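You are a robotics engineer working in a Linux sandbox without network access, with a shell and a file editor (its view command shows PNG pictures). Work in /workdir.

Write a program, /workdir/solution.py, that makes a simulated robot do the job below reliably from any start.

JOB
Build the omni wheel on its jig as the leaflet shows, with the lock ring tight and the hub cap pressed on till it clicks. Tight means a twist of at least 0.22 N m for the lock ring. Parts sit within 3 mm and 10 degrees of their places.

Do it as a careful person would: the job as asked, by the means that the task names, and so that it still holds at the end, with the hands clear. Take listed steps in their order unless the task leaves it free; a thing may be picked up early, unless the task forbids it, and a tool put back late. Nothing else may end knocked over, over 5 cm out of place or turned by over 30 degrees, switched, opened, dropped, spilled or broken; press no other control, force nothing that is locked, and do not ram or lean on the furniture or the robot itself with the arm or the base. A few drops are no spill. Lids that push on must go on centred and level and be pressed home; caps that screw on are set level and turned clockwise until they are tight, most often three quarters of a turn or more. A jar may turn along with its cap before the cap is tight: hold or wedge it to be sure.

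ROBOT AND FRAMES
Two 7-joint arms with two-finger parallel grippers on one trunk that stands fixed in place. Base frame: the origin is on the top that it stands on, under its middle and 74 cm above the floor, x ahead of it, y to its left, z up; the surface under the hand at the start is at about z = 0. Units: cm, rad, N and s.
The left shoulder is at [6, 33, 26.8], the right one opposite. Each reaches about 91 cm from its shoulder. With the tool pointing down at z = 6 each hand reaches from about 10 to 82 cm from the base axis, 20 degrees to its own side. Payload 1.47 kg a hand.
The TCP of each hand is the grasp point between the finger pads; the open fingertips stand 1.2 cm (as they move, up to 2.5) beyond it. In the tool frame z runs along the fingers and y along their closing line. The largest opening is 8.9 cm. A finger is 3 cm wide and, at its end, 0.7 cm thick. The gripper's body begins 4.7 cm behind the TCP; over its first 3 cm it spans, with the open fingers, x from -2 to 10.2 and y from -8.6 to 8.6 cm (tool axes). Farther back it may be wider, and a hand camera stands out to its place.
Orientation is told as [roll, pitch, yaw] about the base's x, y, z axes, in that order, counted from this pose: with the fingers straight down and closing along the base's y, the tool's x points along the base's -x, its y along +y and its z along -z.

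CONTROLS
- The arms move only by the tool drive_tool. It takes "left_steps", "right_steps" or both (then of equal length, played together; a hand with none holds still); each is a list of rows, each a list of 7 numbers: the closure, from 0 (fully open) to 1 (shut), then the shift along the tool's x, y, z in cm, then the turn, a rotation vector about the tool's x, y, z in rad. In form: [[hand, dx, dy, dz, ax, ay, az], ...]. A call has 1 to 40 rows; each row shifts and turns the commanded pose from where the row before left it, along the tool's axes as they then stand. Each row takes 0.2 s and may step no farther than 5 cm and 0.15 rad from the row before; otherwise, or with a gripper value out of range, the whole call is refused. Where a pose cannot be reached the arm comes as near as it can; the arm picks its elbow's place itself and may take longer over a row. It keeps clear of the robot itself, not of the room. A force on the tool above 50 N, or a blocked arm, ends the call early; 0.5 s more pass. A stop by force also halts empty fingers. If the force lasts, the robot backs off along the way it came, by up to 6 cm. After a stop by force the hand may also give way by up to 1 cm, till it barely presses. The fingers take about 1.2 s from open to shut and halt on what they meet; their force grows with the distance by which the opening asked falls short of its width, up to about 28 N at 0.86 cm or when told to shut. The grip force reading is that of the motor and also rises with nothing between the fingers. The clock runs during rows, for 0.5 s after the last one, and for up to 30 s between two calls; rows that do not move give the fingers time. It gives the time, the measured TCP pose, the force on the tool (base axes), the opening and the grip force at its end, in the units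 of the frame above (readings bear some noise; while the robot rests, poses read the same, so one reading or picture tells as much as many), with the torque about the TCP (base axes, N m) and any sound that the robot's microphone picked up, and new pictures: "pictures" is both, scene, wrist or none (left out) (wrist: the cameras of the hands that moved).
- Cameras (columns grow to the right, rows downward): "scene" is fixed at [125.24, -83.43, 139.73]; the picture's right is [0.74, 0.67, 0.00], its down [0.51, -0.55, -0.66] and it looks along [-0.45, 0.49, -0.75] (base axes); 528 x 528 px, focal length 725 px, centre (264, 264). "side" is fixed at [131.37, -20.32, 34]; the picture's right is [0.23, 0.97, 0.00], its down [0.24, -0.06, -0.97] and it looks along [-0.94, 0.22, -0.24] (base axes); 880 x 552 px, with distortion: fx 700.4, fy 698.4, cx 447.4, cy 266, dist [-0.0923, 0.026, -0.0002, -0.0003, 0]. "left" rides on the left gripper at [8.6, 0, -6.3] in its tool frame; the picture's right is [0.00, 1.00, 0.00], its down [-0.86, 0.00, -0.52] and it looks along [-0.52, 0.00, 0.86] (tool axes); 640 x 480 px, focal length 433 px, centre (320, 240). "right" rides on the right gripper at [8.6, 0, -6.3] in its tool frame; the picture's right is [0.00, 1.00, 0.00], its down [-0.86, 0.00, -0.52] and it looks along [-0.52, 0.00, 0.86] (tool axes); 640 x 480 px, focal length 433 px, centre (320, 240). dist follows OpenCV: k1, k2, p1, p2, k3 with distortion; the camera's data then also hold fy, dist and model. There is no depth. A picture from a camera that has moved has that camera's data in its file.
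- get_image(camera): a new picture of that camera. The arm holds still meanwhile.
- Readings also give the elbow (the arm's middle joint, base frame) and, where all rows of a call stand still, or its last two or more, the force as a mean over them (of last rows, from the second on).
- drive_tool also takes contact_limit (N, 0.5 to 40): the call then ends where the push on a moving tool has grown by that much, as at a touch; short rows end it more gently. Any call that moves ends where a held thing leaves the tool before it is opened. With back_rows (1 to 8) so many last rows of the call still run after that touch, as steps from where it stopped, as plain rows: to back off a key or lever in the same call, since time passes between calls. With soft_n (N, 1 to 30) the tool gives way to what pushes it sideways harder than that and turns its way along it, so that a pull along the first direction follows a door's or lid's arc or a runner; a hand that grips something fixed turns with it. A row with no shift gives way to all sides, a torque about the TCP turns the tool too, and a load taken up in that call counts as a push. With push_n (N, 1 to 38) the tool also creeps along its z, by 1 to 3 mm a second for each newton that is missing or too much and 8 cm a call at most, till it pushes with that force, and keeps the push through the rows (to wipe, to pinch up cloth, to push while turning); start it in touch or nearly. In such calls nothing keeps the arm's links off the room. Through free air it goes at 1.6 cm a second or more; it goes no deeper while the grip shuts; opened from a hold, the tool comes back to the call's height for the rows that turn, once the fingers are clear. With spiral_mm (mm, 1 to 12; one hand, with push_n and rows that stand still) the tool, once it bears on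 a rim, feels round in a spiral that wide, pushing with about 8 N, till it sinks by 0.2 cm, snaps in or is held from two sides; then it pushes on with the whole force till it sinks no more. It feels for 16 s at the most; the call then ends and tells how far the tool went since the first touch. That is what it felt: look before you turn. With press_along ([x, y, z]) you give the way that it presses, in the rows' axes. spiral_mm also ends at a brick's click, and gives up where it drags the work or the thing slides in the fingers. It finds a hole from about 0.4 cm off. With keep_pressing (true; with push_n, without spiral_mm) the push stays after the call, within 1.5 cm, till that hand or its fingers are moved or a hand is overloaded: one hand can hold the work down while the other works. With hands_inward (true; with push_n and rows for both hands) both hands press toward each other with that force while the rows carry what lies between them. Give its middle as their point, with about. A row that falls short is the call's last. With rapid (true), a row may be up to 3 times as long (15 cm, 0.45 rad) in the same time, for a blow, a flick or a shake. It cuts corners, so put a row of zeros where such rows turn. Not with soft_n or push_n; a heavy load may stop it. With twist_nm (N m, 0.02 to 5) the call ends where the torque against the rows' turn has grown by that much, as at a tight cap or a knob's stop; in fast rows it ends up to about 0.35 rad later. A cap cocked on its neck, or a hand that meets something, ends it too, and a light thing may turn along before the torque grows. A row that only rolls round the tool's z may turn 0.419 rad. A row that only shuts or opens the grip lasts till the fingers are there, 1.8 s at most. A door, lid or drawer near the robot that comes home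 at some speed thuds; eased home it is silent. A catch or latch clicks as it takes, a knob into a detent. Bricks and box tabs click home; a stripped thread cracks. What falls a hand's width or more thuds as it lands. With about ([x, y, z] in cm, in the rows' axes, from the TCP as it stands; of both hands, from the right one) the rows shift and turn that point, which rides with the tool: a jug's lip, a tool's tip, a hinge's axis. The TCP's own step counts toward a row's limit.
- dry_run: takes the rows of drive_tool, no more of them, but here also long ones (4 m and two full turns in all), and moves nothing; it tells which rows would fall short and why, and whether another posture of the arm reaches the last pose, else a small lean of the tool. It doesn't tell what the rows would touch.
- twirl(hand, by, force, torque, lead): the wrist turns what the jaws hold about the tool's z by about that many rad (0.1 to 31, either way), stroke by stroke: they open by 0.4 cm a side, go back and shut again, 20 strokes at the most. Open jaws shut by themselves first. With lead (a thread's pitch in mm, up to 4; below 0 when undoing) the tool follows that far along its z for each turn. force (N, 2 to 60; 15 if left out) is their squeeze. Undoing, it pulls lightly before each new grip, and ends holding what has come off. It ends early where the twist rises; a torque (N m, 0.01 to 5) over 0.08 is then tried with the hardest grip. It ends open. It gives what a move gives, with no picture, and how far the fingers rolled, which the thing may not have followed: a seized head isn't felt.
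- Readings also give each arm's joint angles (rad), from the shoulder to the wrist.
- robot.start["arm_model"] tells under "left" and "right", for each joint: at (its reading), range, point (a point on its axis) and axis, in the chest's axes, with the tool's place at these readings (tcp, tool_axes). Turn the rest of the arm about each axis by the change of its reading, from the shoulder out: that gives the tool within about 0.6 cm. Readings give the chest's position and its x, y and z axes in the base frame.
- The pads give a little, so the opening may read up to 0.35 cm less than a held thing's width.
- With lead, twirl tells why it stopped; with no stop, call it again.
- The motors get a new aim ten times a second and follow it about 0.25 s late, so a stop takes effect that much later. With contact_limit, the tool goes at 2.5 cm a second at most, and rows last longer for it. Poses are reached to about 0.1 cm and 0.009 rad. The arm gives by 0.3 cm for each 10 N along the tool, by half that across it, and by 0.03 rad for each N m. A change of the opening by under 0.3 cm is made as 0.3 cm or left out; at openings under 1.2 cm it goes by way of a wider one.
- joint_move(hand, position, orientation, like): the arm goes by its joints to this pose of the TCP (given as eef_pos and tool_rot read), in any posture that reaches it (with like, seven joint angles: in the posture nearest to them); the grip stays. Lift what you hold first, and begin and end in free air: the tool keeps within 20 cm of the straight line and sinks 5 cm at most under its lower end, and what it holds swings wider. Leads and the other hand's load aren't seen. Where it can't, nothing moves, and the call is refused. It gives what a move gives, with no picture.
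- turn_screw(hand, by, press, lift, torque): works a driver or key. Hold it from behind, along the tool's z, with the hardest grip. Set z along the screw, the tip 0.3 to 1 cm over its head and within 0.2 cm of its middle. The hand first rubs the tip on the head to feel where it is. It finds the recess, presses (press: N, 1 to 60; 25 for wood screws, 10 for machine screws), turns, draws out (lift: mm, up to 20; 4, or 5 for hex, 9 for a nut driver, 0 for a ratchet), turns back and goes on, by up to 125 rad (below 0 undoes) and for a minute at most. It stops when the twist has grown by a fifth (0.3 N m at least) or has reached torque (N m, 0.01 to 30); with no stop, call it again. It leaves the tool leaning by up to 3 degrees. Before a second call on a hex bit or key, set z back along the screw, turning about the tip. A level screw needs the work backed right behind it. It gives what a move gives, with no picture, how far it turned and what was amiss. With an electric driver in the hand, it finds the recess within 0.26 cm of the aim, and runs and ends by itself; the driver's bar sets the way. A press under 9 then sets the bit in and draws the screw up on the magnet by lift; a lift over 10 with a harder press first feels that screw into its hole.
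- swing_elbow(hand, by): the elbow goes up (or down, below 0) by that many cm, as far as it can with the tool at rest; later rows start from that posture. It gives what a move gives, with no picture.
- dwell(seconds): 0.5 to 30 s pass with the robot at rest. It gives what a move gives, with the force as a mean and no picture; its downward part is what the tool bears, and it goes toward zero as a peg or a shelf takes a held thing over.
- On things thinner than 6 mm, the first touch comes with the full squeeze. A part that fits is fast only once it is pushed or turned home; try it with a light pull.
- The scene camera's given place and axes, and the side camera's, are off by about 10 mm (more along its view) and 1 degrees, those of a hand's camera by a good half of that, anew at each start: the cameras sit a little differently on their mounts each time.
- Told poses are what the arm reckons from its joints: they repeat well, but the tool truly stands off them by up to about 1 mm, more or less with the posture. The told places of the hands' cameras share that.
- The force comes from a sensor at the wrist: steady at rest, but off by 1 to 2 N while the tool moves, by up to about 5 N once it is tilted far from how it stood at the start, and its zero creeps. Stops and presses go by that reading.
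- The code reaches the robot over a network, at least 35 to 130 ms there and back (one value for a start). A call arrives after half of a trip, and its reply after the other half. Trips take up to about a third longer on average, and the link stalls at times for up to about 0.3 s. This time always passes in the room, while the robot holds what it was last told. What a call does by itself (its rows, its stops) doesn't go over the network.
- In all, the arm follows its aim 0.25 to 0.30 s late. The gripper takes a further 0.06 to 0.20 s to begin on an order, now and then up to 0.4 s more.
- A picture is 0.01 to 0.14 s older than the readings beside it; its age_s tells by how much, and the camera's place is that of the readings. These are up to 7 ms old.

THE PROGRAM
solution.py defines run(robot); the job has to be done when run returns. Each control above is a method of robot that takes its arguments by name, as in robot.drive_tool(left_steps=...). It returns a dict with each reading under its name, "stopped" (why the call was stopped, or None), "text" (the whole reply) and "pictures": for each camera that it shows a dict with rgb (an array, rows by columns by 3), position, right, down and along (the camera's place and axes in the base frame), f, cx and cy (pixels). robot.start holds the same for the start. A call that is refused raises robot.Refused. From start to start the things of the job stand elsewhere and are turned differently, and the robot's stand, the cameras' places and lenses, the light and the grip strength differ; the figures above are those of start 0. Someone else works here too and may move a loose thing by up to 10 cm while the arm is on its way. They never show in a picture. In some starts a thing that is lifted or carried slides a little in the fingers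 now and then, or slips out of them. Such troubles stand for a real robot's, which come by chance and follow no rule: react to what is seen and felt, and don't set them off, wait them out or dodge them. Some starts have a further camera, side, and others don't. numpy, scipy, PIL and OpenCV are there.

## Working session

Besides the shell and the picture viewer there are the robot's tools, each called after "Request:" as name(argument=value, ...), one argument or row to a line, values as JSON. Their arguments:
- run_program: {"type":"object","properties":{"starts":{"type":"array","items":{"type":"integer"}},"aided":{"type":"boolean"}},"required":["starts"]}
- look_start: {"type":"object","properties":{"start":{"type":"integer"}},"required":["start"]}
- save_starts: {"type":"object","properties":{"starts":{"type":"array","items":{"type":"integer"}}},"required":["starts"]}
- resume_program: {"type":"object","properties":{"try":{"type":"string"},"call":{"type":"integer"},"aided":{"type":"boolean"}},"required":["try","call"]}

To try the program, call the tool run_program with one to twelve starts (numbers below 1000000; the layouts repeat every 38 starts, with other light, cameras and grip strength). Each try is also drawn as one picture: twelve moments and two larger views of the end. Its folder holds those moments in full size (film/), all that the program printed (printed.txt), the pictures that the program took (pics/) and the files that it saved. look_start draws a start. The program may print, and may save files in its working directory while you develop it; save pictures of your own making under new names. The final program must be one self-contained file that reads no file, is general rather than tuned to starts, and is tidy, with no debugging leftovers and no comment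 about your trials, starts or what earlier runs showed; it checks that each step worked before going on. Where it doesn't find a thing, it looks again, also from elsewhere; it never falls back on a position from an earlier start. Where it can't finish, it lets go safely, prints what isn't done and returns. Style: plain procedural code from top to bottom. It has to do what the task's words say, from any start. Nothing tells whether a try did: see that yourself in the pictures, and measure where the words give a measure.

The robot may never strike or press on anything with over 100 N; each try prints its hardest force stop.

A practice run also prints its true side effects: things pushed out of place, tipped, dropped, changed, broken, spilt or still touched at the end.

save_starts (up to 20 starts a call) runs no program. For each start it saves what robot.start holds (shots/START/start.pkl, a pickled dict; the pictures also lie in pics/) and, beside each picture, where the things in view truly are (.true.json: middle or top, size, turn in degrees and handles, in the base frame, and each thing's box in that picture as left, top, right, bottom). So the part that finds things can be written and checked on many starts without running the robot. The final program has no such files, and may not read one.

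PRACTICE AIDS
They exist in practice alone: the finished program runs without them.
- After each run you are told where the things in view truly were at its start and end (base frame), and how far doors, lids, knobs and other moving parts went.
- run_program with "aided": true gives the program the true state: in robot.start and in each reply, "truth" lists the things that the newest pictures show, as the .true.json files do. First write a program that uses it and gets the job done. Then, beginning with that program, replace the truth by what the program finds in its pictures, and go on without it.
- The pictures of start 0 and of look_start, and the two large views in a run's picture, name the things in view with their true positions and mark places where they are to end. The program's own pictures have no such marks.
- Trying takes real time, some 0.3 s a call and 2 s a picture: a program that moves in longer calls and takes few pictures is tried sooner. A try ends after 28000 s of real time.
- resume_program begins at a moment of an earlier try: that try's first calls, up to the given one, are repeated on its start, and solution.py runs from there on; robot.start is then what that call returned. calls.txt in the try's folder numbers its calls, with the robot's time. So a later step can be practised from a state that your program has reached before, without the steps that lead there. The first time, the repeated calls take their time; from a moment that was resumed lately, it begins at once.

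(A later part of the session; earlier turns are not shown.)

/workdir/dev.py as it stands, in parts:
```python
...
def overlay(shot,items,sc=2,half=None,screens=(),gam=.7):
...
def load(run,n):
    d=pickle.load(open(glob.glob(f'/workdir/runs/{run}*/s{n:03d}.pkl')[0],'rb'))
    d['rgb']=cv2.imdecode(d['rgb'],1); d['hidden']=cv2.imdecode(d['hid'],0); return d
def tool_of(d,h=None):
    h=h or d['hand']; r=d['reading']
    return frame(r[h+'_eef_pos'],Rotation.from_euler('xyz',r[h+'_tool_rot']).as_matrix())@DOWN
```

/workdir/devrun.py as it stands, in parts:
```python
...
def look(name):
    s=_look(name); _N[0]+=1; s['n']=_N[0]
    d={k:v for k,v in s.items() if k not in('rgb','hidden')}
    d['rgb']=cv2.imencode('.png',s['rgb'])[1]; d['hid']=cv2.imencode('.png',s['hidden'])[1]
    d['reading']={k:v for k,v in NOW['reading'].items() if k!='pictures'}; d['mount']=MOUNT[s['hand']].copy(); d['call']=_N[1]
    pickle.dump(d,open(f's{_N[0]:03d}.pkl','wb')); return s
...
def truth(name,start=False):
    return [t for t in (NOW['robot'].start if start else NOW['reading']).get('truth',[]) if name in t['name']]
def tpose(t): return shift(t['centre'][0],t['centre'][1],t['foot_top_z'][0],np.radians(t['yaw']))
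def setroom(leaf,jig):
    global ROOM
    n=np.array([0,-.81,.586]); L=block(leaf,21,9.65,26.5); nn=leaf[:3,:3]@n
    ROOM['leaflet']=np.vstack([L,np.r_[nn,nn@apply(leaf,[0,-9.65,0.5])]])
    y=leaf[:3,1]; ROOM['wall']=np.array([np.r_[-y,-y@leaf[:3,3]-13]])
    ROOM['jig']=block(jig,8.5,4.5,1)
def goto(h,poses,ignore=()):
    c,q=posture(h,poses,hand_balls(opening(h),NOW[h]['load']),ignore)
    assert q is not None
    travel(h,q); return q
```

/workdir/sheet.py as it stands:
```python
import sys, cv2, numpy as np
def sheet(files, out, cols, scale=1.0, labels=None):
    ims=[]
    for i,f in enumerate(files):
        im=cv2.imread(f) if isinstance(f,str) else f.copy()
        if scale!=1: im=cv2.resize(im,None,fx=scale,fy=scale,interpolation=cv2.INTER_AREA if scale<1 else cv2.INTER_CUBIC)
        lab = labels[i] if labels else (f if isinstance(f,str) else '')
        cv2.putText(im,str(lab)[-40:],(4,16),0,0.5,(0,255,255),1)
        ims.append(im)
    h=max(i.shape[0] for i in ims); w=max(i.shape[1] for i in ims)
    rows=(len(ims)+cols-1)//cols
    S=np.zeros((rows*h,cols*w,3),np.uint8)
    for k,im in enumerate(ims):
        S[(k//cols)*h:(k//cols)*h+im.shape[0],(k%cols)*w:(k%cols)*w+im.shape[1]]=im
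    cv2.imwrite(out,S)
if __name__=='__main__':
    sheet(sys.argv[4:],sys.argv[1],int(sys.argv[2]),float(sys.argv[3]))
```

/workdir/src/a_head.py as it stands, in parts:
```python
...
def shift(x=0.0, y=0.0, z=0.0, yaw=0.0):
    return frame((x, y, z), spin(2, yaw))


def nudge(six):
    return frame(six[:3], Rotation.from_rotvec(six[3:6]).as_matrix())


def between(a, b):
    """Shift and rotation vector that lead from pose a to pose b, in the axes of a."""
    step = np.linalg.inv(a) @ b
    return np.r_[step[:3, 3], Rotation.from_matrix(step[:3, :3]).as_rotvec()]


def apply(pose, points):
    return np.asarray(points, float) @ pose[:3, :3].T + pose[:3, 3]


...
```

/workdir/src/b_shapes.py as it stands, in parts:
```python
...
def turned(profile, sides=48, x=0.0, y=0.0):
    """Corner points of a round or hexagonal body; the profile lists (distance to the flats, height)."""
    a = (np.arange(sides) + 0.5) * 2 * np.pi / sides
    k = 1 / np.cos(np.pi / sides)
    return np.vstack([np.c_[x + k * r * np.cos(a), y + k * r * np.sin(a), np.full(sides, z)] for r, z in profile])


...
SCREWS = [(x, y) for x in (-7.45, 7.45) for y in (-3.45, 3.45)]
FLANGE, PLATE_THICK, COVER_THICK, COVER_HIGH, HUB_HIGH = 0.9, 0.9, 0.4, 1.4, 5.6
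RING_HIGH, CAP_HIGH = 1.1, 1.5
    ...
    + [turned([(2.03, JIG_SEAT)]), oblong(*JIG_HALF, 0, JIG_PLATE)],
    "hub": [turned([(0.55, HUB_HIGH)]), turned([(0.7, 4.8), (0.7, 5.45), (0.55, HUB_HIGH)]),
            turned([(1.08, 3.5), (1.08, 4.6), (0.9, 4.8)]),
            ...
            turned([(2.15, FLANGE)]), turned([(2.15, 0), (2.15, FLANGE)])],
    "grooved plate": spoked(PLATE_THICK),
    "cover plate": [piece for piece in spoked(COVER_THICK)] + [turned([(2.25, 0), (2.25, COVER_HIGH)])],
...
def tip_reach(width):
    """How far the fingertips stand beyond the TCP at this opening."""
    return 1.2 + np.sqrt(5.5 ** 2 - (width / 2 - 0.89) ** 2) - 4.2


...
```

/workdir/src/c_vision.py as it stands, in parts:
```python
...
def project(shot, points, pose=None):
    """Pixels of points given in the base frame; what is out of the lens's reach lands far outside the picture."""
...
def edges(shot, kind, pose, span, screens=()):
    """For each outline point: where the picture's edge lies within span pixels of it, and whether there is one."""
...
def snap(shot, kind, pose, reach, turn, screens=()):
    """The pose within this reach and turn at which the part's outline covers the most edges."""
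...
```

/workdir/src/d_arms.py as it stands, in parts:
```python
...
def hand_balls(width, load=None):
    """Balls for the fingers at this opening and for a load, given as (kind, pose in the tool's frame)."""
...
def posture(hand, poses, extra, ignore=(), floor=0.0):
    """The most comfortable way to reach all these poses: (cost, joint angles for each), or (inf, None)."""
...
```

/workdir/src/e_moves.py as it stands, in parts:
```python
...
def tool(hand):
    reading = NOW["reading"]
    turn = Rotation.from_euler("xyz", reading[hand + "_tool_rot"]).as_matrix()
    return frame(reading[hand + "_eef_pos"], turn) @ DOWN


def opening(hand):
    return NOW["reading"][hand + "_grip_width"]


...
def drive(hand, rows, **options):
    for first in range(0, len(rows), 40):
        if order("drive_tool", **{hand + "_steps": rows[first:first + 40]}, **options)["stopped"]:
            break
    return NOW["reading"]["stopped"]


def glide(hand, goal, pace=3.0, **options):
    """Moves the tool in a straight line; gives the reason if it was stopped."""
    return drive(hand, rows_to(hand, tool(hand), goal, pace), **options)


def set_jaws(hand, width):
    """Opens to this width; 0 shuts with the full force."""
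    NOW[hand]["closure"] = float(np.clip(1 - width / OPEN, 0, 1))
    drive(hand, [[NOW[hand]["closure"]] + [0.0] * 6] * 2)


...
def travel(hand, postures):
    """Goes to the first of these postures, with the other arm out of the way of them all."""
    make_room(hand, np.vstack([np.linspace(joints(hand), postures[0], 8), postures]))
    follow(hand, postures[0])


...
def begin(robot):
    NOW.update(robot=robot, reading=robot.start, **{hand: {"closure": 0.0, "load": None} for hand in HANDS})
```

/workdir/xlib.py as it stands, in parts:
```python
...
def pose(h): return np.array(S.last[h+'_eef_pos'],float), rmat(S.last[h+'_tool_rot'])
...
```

```bash
cd /workdir && cat > solution.py <<'E'
exec(open('/workdir/devrun.py').read())
def V(p): return between(np.eye(4),p)
def best(h,options,ignore=(),floor=0.0,width=None):
    ex=hand_balls(opening(h) if width is None else width,NOW[h]['load'])
    r=[(posture(h,o,ex,ignore,floor),o) for o in options]
    (c,q),o=min(r,key=lambda t:t[0][0]); print('   cost',round(c,2),q[-1]); return q,o
def say(h,tag):
    r=NOW['reading']; print(tag,'t',r['clock'],V(tool(h)@DOWN),'w',opening(h),'F',r[h+'_wrist_force'],'T',r[h+'_ft_torque'],r['stopped'])
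def tr(name):
    for t in truth(name): print('    TRUTH',t['name'],t['centre'],t['yaw'],t['tilt'],t['foot_top_z'])
def run(robot):
    begin(robot); setroom(shift(59.8,34.2),shift(50,6.4))
    t0=_time.time(); h='right'; az=.73; J=shift(50,6.4); shots=[]
    for y,z,d,s in ((-2.3,12,3,0),(-.8,15,-6,5),(.8,11,0,0),(2.3,15,-3,-7)):
        goto(h,[shift(50,6.4,z,az+np.pi+y)@shift(d,s)@DOWN]); shots.append(look(h))
    J,q=fit(shots,'jig',J,[1,1,.02,.004,.004,.1],spans=(20,14,8,5,3,2.5),mount=True); print('jig',V(J),q,MOUNT[h])
    P=tpose(truth('hub',True)[0]); tr('hub')
    z=1.3+tip_reach(2.7)
    q,o=best(h,[[P@shift(0,0,zz,np.pi/6+k*SIXTH)@DOWN for zz in (12,z)] for k in range(6)]); travel(h,q); set_jaws(h,6)
    s=look(h); P2,sh=fit([s],'hub',snap(s,'hub',P,.5,0),[.5,.5,0,0,0,.2]); print('hub',V(P),V(P2),sh)
    G=P2@np.linalg.inv(P)@o[1]; glide(h,G); set_jaws(h,0); say(h,'grip'); look(h); tr('hub')
    L=np.linalg.inv(tool(h))@P2
    glide(h,shift(z=9)@G); s=look(h); tr('hub'); say(h,'lift')
    P3,sh=fit([s],'hub',tool(h)@L,[.2,.2,.1,.02,.02,.02]); print('in hand',between(tool(h)@L,P3),sh)
    NOW[h]['load']=('hub',L)
    q,o=best(h,[[J@shift(0,0,zz,k*SIXTH)@np.linalg.inv(L) for zz in (9,2.3)] for k in range(6)]); travel(h,q); s=look(h); tr('hub')
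    J2,sh=fit([s],'jig',J,[.3,.3,0,0,0,.02],screens=[apply(tool(h)@L,p) for p in SHAPES['hub']]); print('jig again',V(J2),sh)
    glide(h,shift(z=2)@o[1]); say(h,'over'); look(h); tr('hub')
    glide(h,shift(z=-.5)@o[1],pace=.2,contact_limit=6); say(h,'down'); look(h); tr('hub'); print(V(tool(h)@L))
    print('real',_time.time()-t0)
E
```

```text
(no output)
```

Request:
run_program(
  starts=[0],
  aided=true,
)

```text
start 0: the program ran to its end; ended at 51 s after 28 calls; force stops 0; side effects: omni hub is still touched; picture: runs/008_start0/film.png
truly, at the start (base frame, cm): wheel hub middle [41.3, -13.4, 2.8], turned 65.0 degrees; grooved plate middle [24.0, -11.8, 0.5], turned -27.0 degrees; cover plate middle [18.3, 11.4, 0.7], turned -5.0 degrees; roller middle [66.2, 2.9, 2.4], turned -87.0 degrees; roller middle [74.2, 3.2, 2.4], turned 93.0 degrees; roller middle [65.9, 7.9, 2.4], turned -87.0 degrees; roller middle [73.9, 8.2, 2.4], turned 93.0 degrees; roller middle [65.7, 12.9, 2.4], turned -87.0 degrees; roller middle [73.7, 13.3, 2.4], turned -87.0 degrees; lock ring middle [32.8, 3.6, 0.6], turned 109.0 degrees; hub cap middle [71.5, -20.3, 0.8], turned -43.0 degrees; wheel leaflet middle [59.8, 34.2, 13.3], turned 0.0 degrees; roller board middle [69.9, 8.0, 0.7], turned 3.0 degrees
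truly, at the end (base frame, cm): wheel hub middle [50.2, 6.4, 6.4], turned 60.0 degrees; grooved plate middle [24.0, -11.8, 0.5], turned -27.0 degrees; cover plate middle [18.3, 11.4, 0.7], turned -5.0 degrees; roller middle [66.2, 2.9, 2.4], turned -87.0 degrees; roller middle [74.2, 3.2, 2.4], turned 93.0 degrees; roller middle [65.9, 7.9, 2.4], turned -87.0 degrees; roller middle [73.9, 8.2, 2.4], turned 93.0 degrees; roller middle [65.7, 12.9, 2.4], turned -87.0 degrees; roller middle [73.7, 13.3, 2.4], turned -87.0 degrees; lock ring middle [32.8, 3.6, 0.6], turned 109.0 degrees; hub cap middle [71.5, -20.3, 0.8], turned -43.0 degrees; roller board middle [69.9, 8.0, 0.7], turned 3.0 degrees; wheel leaflet middle [59.8, 34.2, 13.3], turned 0.0 degrees
dict_keys(['stopped', 'text', 'taken', 'truth', 'pictures']) taken
jig [49.997  6.478 -0.001 -0.003 -0.001 -0.002] 0.8448753462603878 [-0.121 -0.013 -0.527 -0.008 -0.005  0.007]
    TRUTH wheel hub [41.3, -13.4, 2.8] 65.0 0 [0.0, 5.6]
    TRUTH hub cap [71.5, -20.3, 0.8] -43.0 0 [0.0, 1.5]
   cost 2.23 [ 1.381  0.24  -0.838  2.481  0.359  0.527 -2.462]
hub [ 41.3   -13.4     0.      0.      0.      1.134] [ 41.158 -13.342   0.      0.      0.      1.145] 0.4791666666666667
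grip t 41.6 [ 41.18  -13.36    3.8     0.004   0.001  -0.422] w 2.8 F [-0.5, 0.3, -0.2] T [-0.04, -0.06, 0.0] None
    TRUTH wheel hub [41.3, -13.4, 2.8] 66.0 0 [0.0, 5.6]
    TRUTH hub cap [71.5, -20.3, 0.8] -43.0 0 [0.0, 1.5]
    TRUTH wheel hub [41.3, -13.3, 11.7] 66.0 1 [8.9, 14.5]
    TRUTH hub cap [71.5, -20.3, 0.8] -43.0 0 [0.0, 1.5]
lift t 43.0 [ 41.15  -13.26   12.7    -0.005  -0.004  -0.424] w 2.8 F [-0.2, 0.1, -1.1] T [-0.02, -0.02, 0.01] None
in hand [-0.041 -0.021  0.149 -0.023  0.002 -0.002] 0.4352517985611511
   cost 0.33 [ 0.731  0.6    0.     1.706  0.     0.833 -1.888]
    TRUTH wheel hub [50.1, 6.5, 11.8] 60.0 0 [9.0, 14.6]
    TRUTH hub cap [71.5, -20.3, 0.8] -43.0 0 [0.0, 1.5]
jig again [49.974  6.467 -0.001 -0.003 -0.001 -0.002] 0.9222222222222223
over t 48.7 [50.05   6.46   8.12   0.005 -0.001 -0.522] w 2.8 F [-0.3, 0.2, -0.8] T [-0.02, -0.05, -0.01] None
    TRUTH wheel hub [50.1, 6.4, 7.1] 60.0 0 [4.3, 10.0]
    TRUTH hub cap [71.5, -20.3, 0.8] -43.0 0 [0.0, 1.5]
  [27 drive_tool t=50.9] stopped in row 7 (right hand): the force on the tool changed by as much as was asked; the commanded pose now lies on the row's line, as far along as the tool got
down t 50.9 [50.08   6.43   7.38   0.004 -0.001 -0.52 ] w 2.8 F [0.1, 0.4, 0.2] T [-0.06, 0.01, 0.0] stopped in row 7 (right hand): the force on the tool changed by as much as was asked; the commanded pose now lies on the row's line, as far along as the tool got
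    TRUTH wheel hub [50.2, 6.4, 6.4] 60.0 0 [3.6, 9.2]
    TRUTH hub cap [71.5, -20.3, 0.8] -43.0 0 [0.0, 1.5]
[50.066  6.446  3.58  -0.002 -0.001  1.047]
real 53.44343876838684
```

```bash
cd /workdir && cat > t4.py <<'E'
from dev import *
MOUNT['right']=np.array([-0.121,-0.013,-0.527,-0.008,-0.005,0.007])
ims=[]
P=shift(41.158,-13.342,0,1.145)
s=load('008',5); ims.append(overlay(s,[('hub',P)],3,100))
s=load('008',6); L=np.linalg.inv(tool_of(s))@P; ims.append(overlay(s,[('hub',P)],1.5)[100:700,200:800])
for n in (7,8,9,10):
    s=load('008',n); ims.append(overlay(s,[('hub',tool_of(s)@L)],1.5)[100:700,200:800])
sheet(ims,'/tmp/a.png',3)
E
python t4.py
```

```text
(no output)
```

View /tmp/a.png

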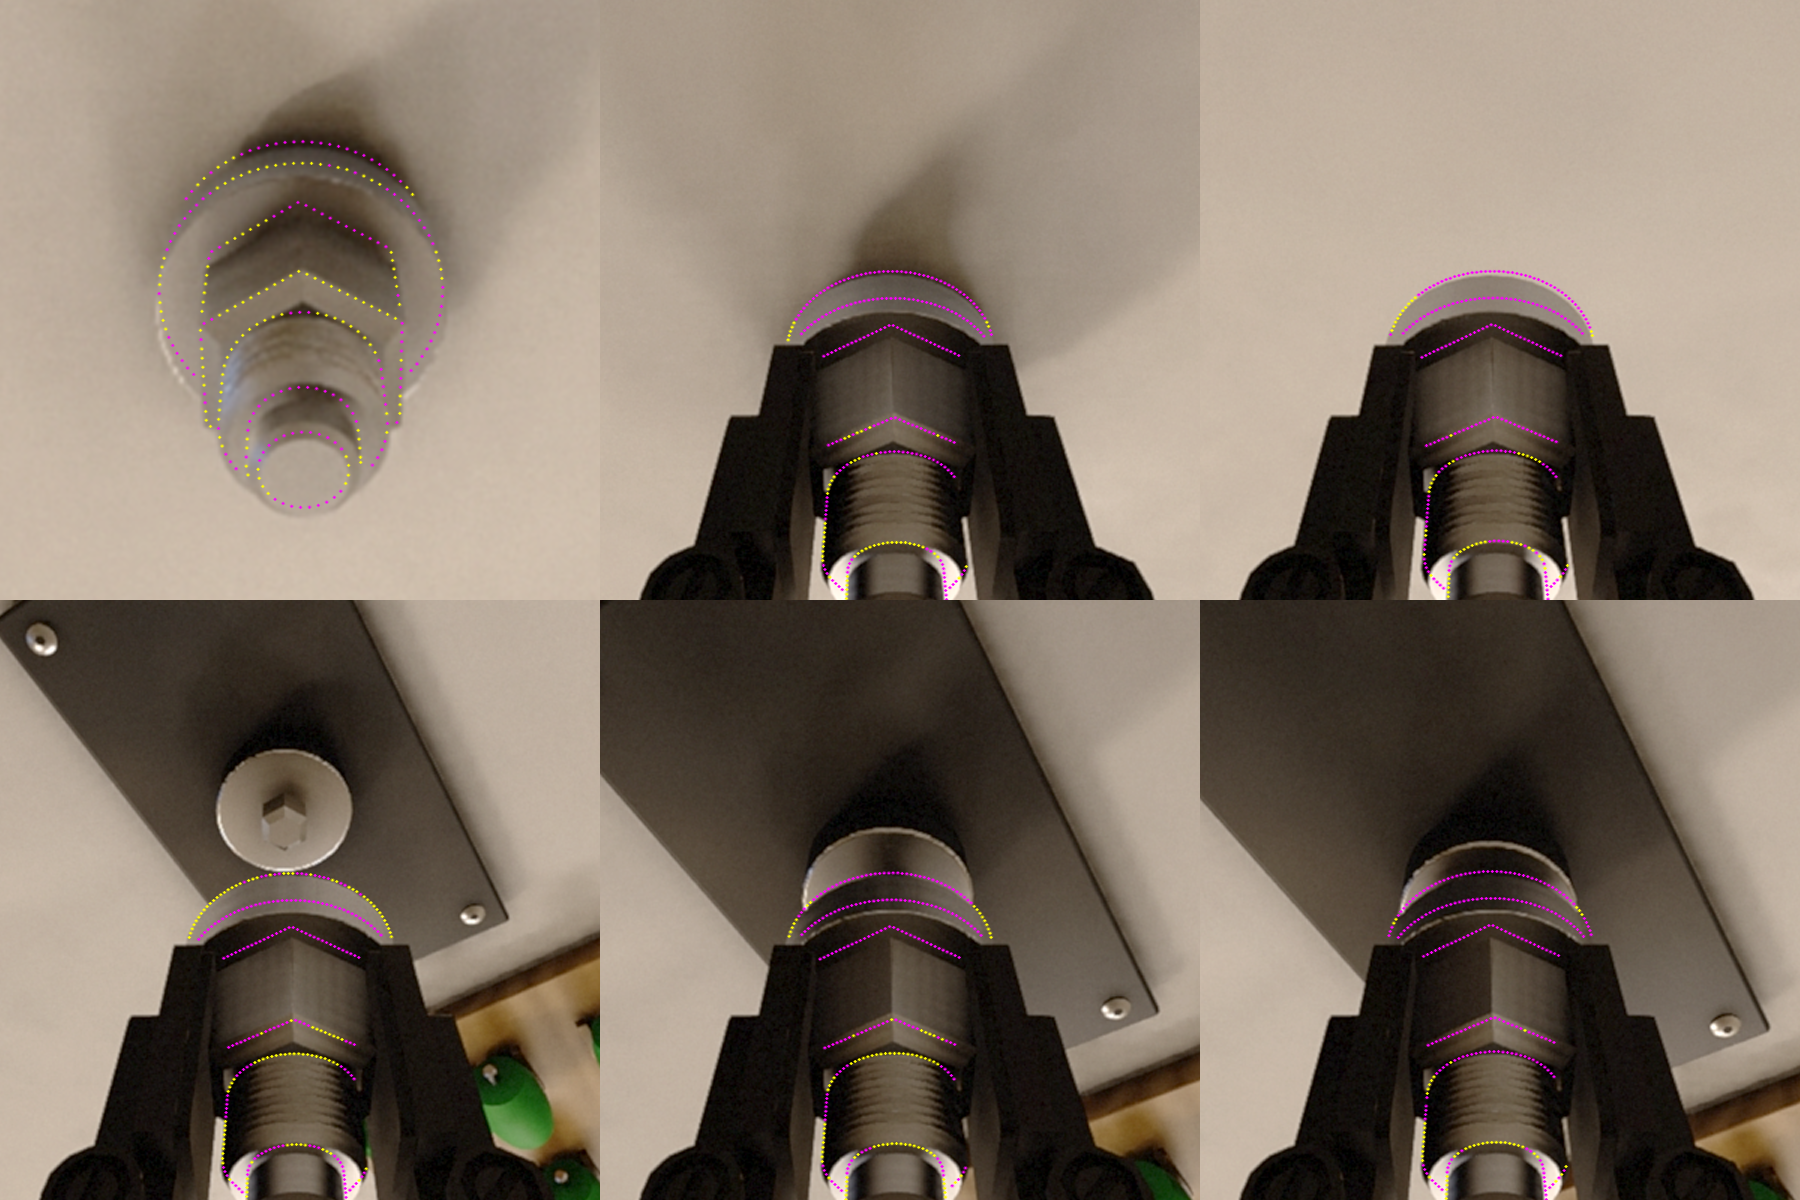

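```bash
cd /workdir && cat > dimfit.py <<'E'
from dev import *
import dev
from scipy.optimize import least_squares
_ap=dev.apply
def ap(pose,p): return _ap(pose,np.asarray(p,float)[...,:3])
def dimfit(kind,make,d,groups,spans=(6,4,3,2.5,2.5),prior=.3,fixed=()):
    """groups: list of dict(shots=[(shot,base)],pose,slack). pose of part = base@pose@nudge(v)"""
    d=np.array(d,float); dinit=d.copy(); vs=np.zeros((len(groups),6))
    for span in spans:
        base=make(d); ders=[make(d+1e-3*np.eye(len(d))[i]) for i in range(len(d))]
        SHAPES[kind]=[np.hstack([b]+[(D[k]-b)/1e-3 for D in ders]) for k,b in enumerate(base)]
        dev.apply=ap; _vs=np.vstack
        np.vstack=lambda L:_vs([x for x in L if len(x)] or L)
        E=[[edges(s,kind,B@g['pose']@nudge(v),span,g.get('screens',())) for s,B in g['shots']] for g,v in zip(groups,vs)]
        np.vstack=_vs; dev.apply=_ap; d0=d.copy()
        def res(x,raw=False):
            dd=x[:len(d)]; o=[]
            for g,v,Eg in zip(groups,x[len(d):].reshape(-1,6),E):
                for (s,B),(p,n,t,f) in zip(g['shots'],Eg):
                    if len(p)==0: continue
                    pp=p[:,:3]+np.einsum('nkj,k->nj',p[:,3:].reshape(len(p),-1,3),dd-d0)
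                    o.append(((project(s,_ap(B@g['pose']@nudge(v),pp))-t)*n).sum(1)[f])
            o=np.concatenate(o); 
            if raw: return o
            c=span*.25; o=np.sign(o)*c*np.sqrt(np.log1p((o/c)**2))
            w=np.full(len(d),1/prior); w[list(fixed)]=1e3
            return np.concatenate([o,(dd-dinit)*w]+[v/np.maximum(g['slack'],1e-5) for g,v in zip(groups,x[len(d):].reshape(-1,6))])
        r=least_squares(res,np.r_[d,vs.ravel()],max_nfev=15); d=r.x[:len(d)]; vs=r.x[len(d):].reshape(-1,6)
    SHAPES[kind]=make(d); o=res(r.x,True)
    print(kind,'dims',d,'med',np.median(np.abs(o)).round(3),'in',np.mean(np.abs(o)<1.2).round(2))
    return d,[g['pose']@nudge(v) for g,v in zip(groups,vs)]
V=lambda p:between(np.eye(4),p)
E
cat > t4.py <<'E'
from dimfit import *
MOUNT['right']=np.array([-0.121,-0.013,-0.527,-0.008,-0.005,0.007])
def hub(d):
    rf,zf,rh,zh,rc,zc,rt,zt,rtt,ztt,rs,zs,rss,top=d
    return [turned([(rss, top)]), turned([(rs, ztt), (rs, zs), (rss, top)]),
            turned([(rt, zc), (rt, zt), (rtt, ztt)]),
            turned([(rh, zh), (rc, zc)], 6), turned([(rh, zf), (rh, zh)], 6),
            turned([(rf, zf)]), turned([(rf, 0), (rf, zf)])]
S={n:load('008',n) for n in range(5,11)}
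P=shift(41.28,-13.37,0,1.15); I=np.eye(4); L=np.linalg.inv(tool_of(S[6]))@P
G=[dict(shots=[(S[5],I),(S[6],I)],pose=P,slack=[.3,.3,.02,.005,.005,.1]),dict(shots=[(S[n],tool_of(S[n])) for n in (7,8,9)],pose=L,slack=[.3,.1,.05,.01,.01,.02])]
d,Ps=dimfit('hub',hub,[2.2,1.2,1.4,3.25,1.15,3.5,1.1,4.6,.9,4.8,.7,5.45,.55,5.6],G,fixed=[13])
print(V(Ps[0]),V(Ps[1]),V(np.linalg.inv(tool_of(S[6]))@Ps[0]))
ims=[overlay(S[5],[('hub',Ps[0])],5,80),overlay(S[7],[('hub',tool_of(S[7])@Ps[1])],3,gam=.5)[640:1440,600:1400],overlay(S[9],[('hub',tool_of(S[9])@Ps[1])],3,gam=.5)[640:1440,600:1400]]
sheet(ims,'/tmp/a.png',3)
E
python t4.py
```

```text
hub dims [2.189 1.211 1.417 3.086 1.15  3.437 1.092 4.662 0.963 4.889 0.694 5.353 0.575 5.6  ] med 0.34 in 0.9
[ 41.277 -13.408  -0.012   0.001   0.001   1.139] [-0.095 -0.017  3.821 -2.212 -2.227 -0.004] [-0.116 -0.019  3.812 -2.208 -2.231 -0.005]
```

View /tmp/a.png

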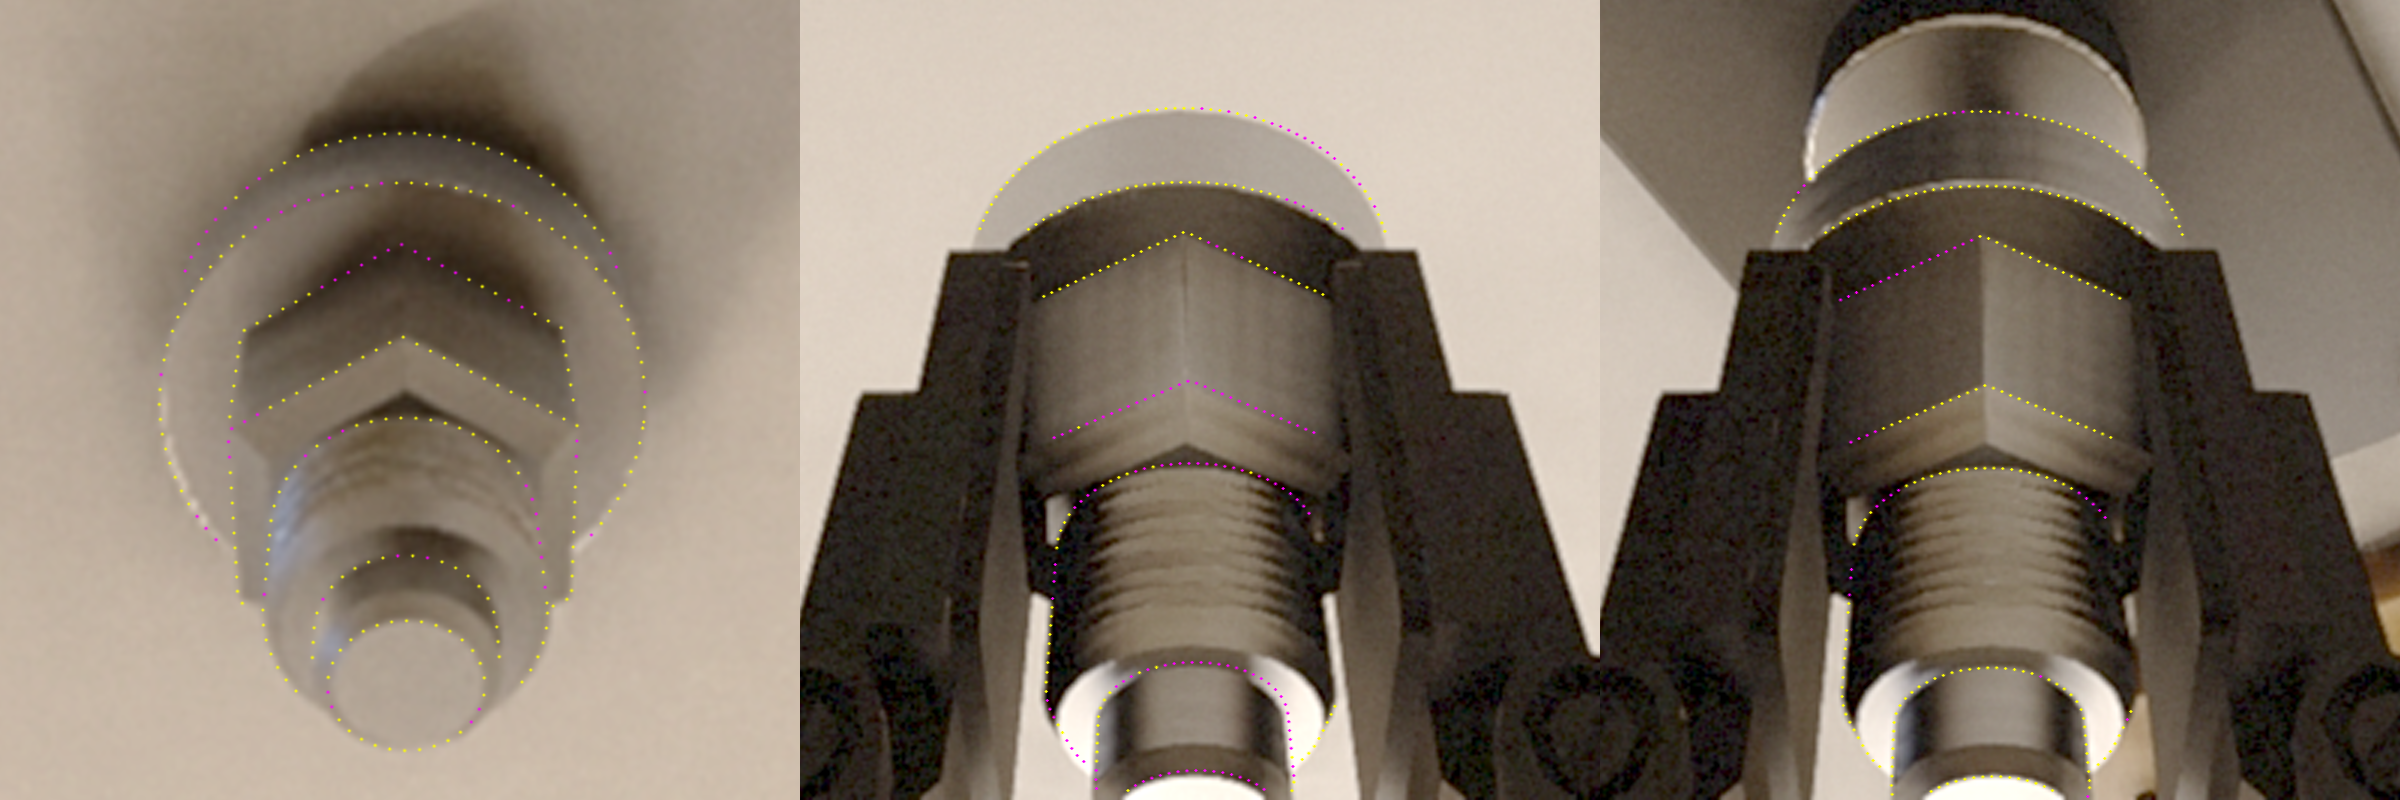

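```bash
cd /workdir && python - <<'E'
s=open('src/b_shapes.py').read()
a=s.index('    "hub": ['); b=s.index('    "grooved plate": spoked')
s=s[:a]+'''    "hub": [turned([(0.575, HUB_HIGH)]), turned([(0.7, 4.89), (0.7, 5.35), (0.575, HUB_HIGH)]),
            turned([(1.095, 3.44), (1.095, 4.66), (0.96, 4.89)]),
            turned([(1.41, 3.09), (1.15, 3.44)], 6), turned([(1.41, FLANGE), (1.41, 3.09)], 6),
            turned([(2.19, FLANGE)]), turned([(2.19, 0), (2.19, FLANGE)])],
'''+s[b:]
s=s.replace("HUB_HIGH = 0.9, 0.9","HUB_HIGH = 1.2, 0.9")
open('src/b_shapes.py','w').write(s)
E
cat >> devrun.py <<'E'

def V(p): return between(np.eye(4),p)
def best(h,options,ignore=(),floor=0.0,width=None):
    ex=hand_balls(opening(h) if width is None else width,NOW[h]['load'])
    r=[(posture(h,o,ex,ignore,floor),o) for o in options]
    (c,q),o=min(r,key=lambda t:t[0][0]); print('   cost',round(c,2),q[-1]); return q,o
def say(h,tag):
    r=NOW['reading']; print(tag,'call',_N[1],'t',r['clock'],V(tool(h)@DOWN),'w',opening(h),'F',r[h+'_wrist_force'],'T',r[h+'_ft_torque'],str(r.get('stopped'))[:20])
def tr(*names):
    for name in names:
      for t in truth(name): print('    TRUTH',t['name'],t['centre'],t['yaw'],t['tilt'],t['foot_top_z'])
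E
cat > solution.py <<'E'
exec(open('/workdir/devrun.py').read())
def run(robot):
    begin(robot); setroom(shift(59.8,34.2),shift(50,6.4))
    t0=_time.time(); h='right'; J=shift(49.985,6.472,0,-.002); NOW[h]['closure']=1
    MOUNT[h]=np.array([-0.121,-0.013,-0.527,-0.008,-0.005,0.007])
    L=nudge([-0.095,-0.017,3.821,-2.212,-2.227,-0.004]); T=J@shift(0,0,2.3,SIXTH)@np.linalg.inv(L)
    print(V(T@DOWN))
    glide(h,shift(z=1.7)@T); say(h,'over'); look(h); tr('wheel hub')
    glide(h,shift(z=-.5)@T,pace=.2,contact_limit=6); say(h,'down'); look(h); tr('wheel hub'); print(V(tool(h)@L))
    drive(h,[[1,0,0,0,0,0,0]]*5,push_n=10,spiral_mm=3); say(h,'spiral'); look(h); tr('wheel hub'); print(V(tool(h)@L))
    set_jaws(h,5); glide(h,shift(z=8)@T); s=look(h); tr('wheel hub')
    print(fit([s],'hub',J@shift(z=2.3),[.2,.2,.3,.01,.01,.1]))
    P=shift(24,-11.8,0,np.radians(-27))
    set_jaws(h,OPEN)
    z=.15+tip_reach(7)
    q,o=best(h,[[P@shift(0,0,zz,np.pi/2+k*SIXTH)@DOWN for zz in (14,z)] for k in range(6)]); travel(h,q)
    s=look(h); P2,sh=fit([s],'grooved plate',snap(s,'grooved plate',P,.5,0),[.5,.5,0,0,0,.2]); print('plate',V(P),V(P2),sh)
    glide(h,o[0]@shift(-5,0,3)); s=look(h);  P3,sh=fit([s],'grooved plate',P2,[.5,.5,0,0,0,.2]); print('plate',V(P3),sh)
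    G=P2@np.linalg.inv(P)@o[1]; set_jaws(h,8.2); glide(h,shift(z=3)@G); look(h); glide(h,G,contact_limit=5); say(h,'at'); look(h); set_jaws(h,0); say(h,'grip'); look(h); tr('grooved')
    L=np.linalg.inv(tool(h))@P2
    glide(h,shift(z=10)@G); s=look(h); tr('grooved'); say(h,'lift')
    P3,sh=fit([s],'grooved plate',tool(h)@L,[.2,.2,.1,.02,.02,.02]); print('in hand',between(tool(h)@L,P3),sh,V(L))
    NOW[h]['load']=('grooved plate',L)
    q,o=best(h,[[J@shift(0,0,zz,k*SIXTH)@np.linalg.inv(L) for zz in (10,3.5)] for k in range(6)]); travel(h,q); s=look(h); tr('grooved')
    glide(h,shift(z=2.6)@o[1]); say(h,'over'); look(h); tr('grooved')
    glide(h,shift(z=-.5)@o[1],pace=.2,contact_limit=6); say(h,'down'); look(h); tr('grooved'); print(V(tool(h)@L))
    print('real',_time.time()-t0)
E
```

```text
(no output)
```

Request:
resume_program(
  try="runs/008_start0",
  call=28,
  aided=true,
)

```text
start 0: the program ran to its end; ended at 97 s after 31 calls; force stops 0; side effects: omni lower is still touched; picture: runs/009_start0/film.png
truly, at the start (base frame, cm): wheel hub middle [41.3, -13.4, 2.8], turned 65.0 degrees; grooved plate middle [24.0, -11.8, 0.5], turned -27.0 degrees; cover plate middle [18.3, 11.4, 0.7], turned -5.0 degrees; roller middle [66.2, 2.9, 2.4], turned -87.0 degrees; roller middle [74.2, 3.2, 2.4], turned 93.0 degrees; roller middle [65.9, 7.9, 2.4], turned -87.0 degrees; roller middle [73.9, 8.2, 2.4], turned 93.0 degrees; roller middle [65.7, 12.9, 2.4], turned -87.0 degrees; roller middle [73.7, 13.3, 2.4], turned -87.0 degrees; lock ring middle [32.8, 3.6, 0.6], turned 109.0 degrees; hub cap middle [71.5, -20.3, 0.8], turned -43.0 degrees; wheel leaflet middle [59.8, 34.2, 13.3], turned 0.0 degrees; roller board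 middle [69.9, 8.0, 0.7], turned 3.0 degrees
truly, at the end (base frame, cm): wheel hub middle [50.0, 6.5, 5.3], turned 60.0 degrees; grooved plate middle [49.9, 6.5, 4.2], turned -60.0 degrees; cover plate middle [18.3, 11.4, 0.7], turned -5.0 degrees; roller middle [66.2, 2.9, 2.4], turned -87.0 degrees; roller middle [74.2, 3.2, 2.4], turned 93.0 degrees; roller middle [65.9, 7.9, 2.4], turned -87.0 degrees; roller middle [73.9, 8.2, 2.4], turned 93.0 degrees; roller middle [65.7, 12.9, 2.4], turned -87.0 degrees; roller middle [73.7, 13.3, 2.4], turned -87.0 degrees; lock ring middle [32.8, 3.6, 0.6], turned 109.0 degrees; hub cap middle [71.5, -20.3, 0.8], turned -43.0 degrees; roller board middle [69.9, 8.0, 0.7], turned 3.0 degrees; wheel leaflet middle [59.8, 34.2, 13.3], turned 0.0 degrees
ged by as much as was asked; the commanded pose now lies on the row's line, as far along as the tool got
down call 3 t 54.4 [49.89   6.59   6.67  -0.001  0.002 -0.522] w 2.8 F [-0.6, 0.2, 0.8] T [-0.04, -0.07, 0.01] stopped in row 10 (r
    TRUTH wheel hub [50.0, 6.5, 5.3] 60.0 0 [2.5, 8.1]
[49.953  6.525  2.849 -0.001  0.006  1.042]
  [5 drive_tool t=71.6] the right tool went since the first touch: [-0.09, 0.03, -0.02]
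spiral call 5 t 71.6 [49.79   6.61   6.63  -0.008 -0.01  -0.541] w 2.8 F [8.4, -4.3, 6.7] T [-0.08, -0.24, 0.01] None
    TRUTH wheel hub [49.9, 6.6, 5.3] 59.0 1 [2.5, 8.2]
[49.892  6.507  2.811 -0.015  0.002  1.023]
    TRUTH wheel hub [50.0, 6.5, 5.3] 59.0 0 [2.5, 8.1]
(array([[ 1.   ,  0.019,  0.   , 49.882],
       [-0.019,  1.   ,  0.001,  6.53 ],
       [-0.   , -0.001,  1.   ,  2.56 ],
       [ 0.   ,  0.   ,  0.   ,  1.   ]]), 0.805921052631579)
   cost 0.9 [ 0.867 -0.12  -0.     2.929  0.     0.332 -2.327]
plate [ 24.    -11.8     0.      0.      0.     -0.471] [ 23.93  -11.867   0.      0.      0.     -0.466] 0.6548042704626335
plate [ 23.89  -11.867   0.      0.      0.     -0.466] 0.626057529610829
at call 19 t 85.4 [ 23.91  -11.84    2.02   -0.003   0.005   0.059] w 8.2 F [-0.1, 0.4, -0.2] T [-0.05, -0.01, 0.0] None
grip call 21 t 87.1 [ 23.89  -11.84    2.1    -0.002   0.003   0.059] w 6.8 F [0.1, 0.4, 3.0] T [0.03, 0.09, 0.0] None
    TRUTH grooved plate [23.9, -11.8, 0.5] -27.0 0 [0.0, 0.9]
    TRUTH grooved plate [23.9, -12.0, 10.2] -27.0 0 [9.7, 10.7]
lift call 24 t 88.8 [ 23.94  -11.98   11.82   -0.      0.002   0.06 ] w 6.8 F [-0.2, 0.2, -0.4] T [-0.04, -0.04, 0.0] None
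in hand [-0.179 -0.091  0.052  0.    -0.005 -0.005] 0.5776223776223777 [-0.045 -0.026  2.1   -0.815  3.032 -0.004]
   cost 0.19 [ 0.728  0.612  0.004  1.702  0.     0.83  -1.886]
    TRUTH grooved plate [50.0, 6.6, 10.5] -60.0 0 [10.0, 10.9]
over call 28 t 93.2 [49.93   6.5    8.23  -0.004 -0.003 -0.529] w 6.8 F [-0.1, 0.9, -0.1] T [-0.13, -0.02, 0.0] None
    TRUTH grooved plate [49.9, 6.5, 6.6] -60.0 0 [6.1, 7.1]
  [30 drive_tool t=96.9] stopped in row 16 (right hand): the force on the tool changed by as much as was asked; the commanded pose now lies on the row's line, as far along as the tool got
down call 30 t 96.9 [49.95   6.49   5.79  -0.001  0.005 -0.529] w 6.8 F [-0.1, 0.3, 0.1] T [-0.06, -0.04, 0.0] stopped in row 16 (r
    TRUTH grooved plate [49.9, 6.5, 4.2] -60.0 0 [3.7, 4.6]
[49.965  6.447  3.69   0.     0.002 -1.054]
real 42.140079736709595
```

```bash
cd /workdir && head -8 runs/009_start0/printed.txt; cat > t4.py <<'E'
from dimfit import *
MOUNT['right']=np.array([-0.121,-0.013,-0.527,-0.008,-0.005,0.007])
ims=[overlay(load('009',n),[],1) for n in range(1,14)]
sheet(ims,'/tmp/a.png',4,.75,list(range(1,15)))
E
python t4.py
```

```text
[49.903  6.522  6.121  0.004 -0.001 -0.519]
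over call 1 t 51.7 [49.81   6.48   7.82   0.004 -0.001 -0.52 ] w 2.8 F [0.0, 0.6, -1.0] T [-0.08, 0.0, 0.01] None
dict_keys(['stopped', 'text', 'taken', 'truth', 'pictures']) taken
    TRUTH wheel hub [49.9, 6.4, 6.5] 60.0 0 [3.7, 9.3]
  [3 drive_tool t=54.4] stopped in row 10 (right hand): the force on the tool changed by as much as was asked; the commanded pose now lies on the row's line, as far along as the tool got
down call 3 t 54.4 [49.89   6.59   6.67  -0.001  0.002 -0.522] w 2.8 F [-0.6, 0.2, 0.8] T [-0.04, -0.07, 0.01] stopped in row 10 (r
    TRUTH wheel hub [50.0, 6.5, 5.3] 60.0 0 [2.5, 8.1]
[49.953  6.525  2.849 -0.001  0.006  1.042]
```

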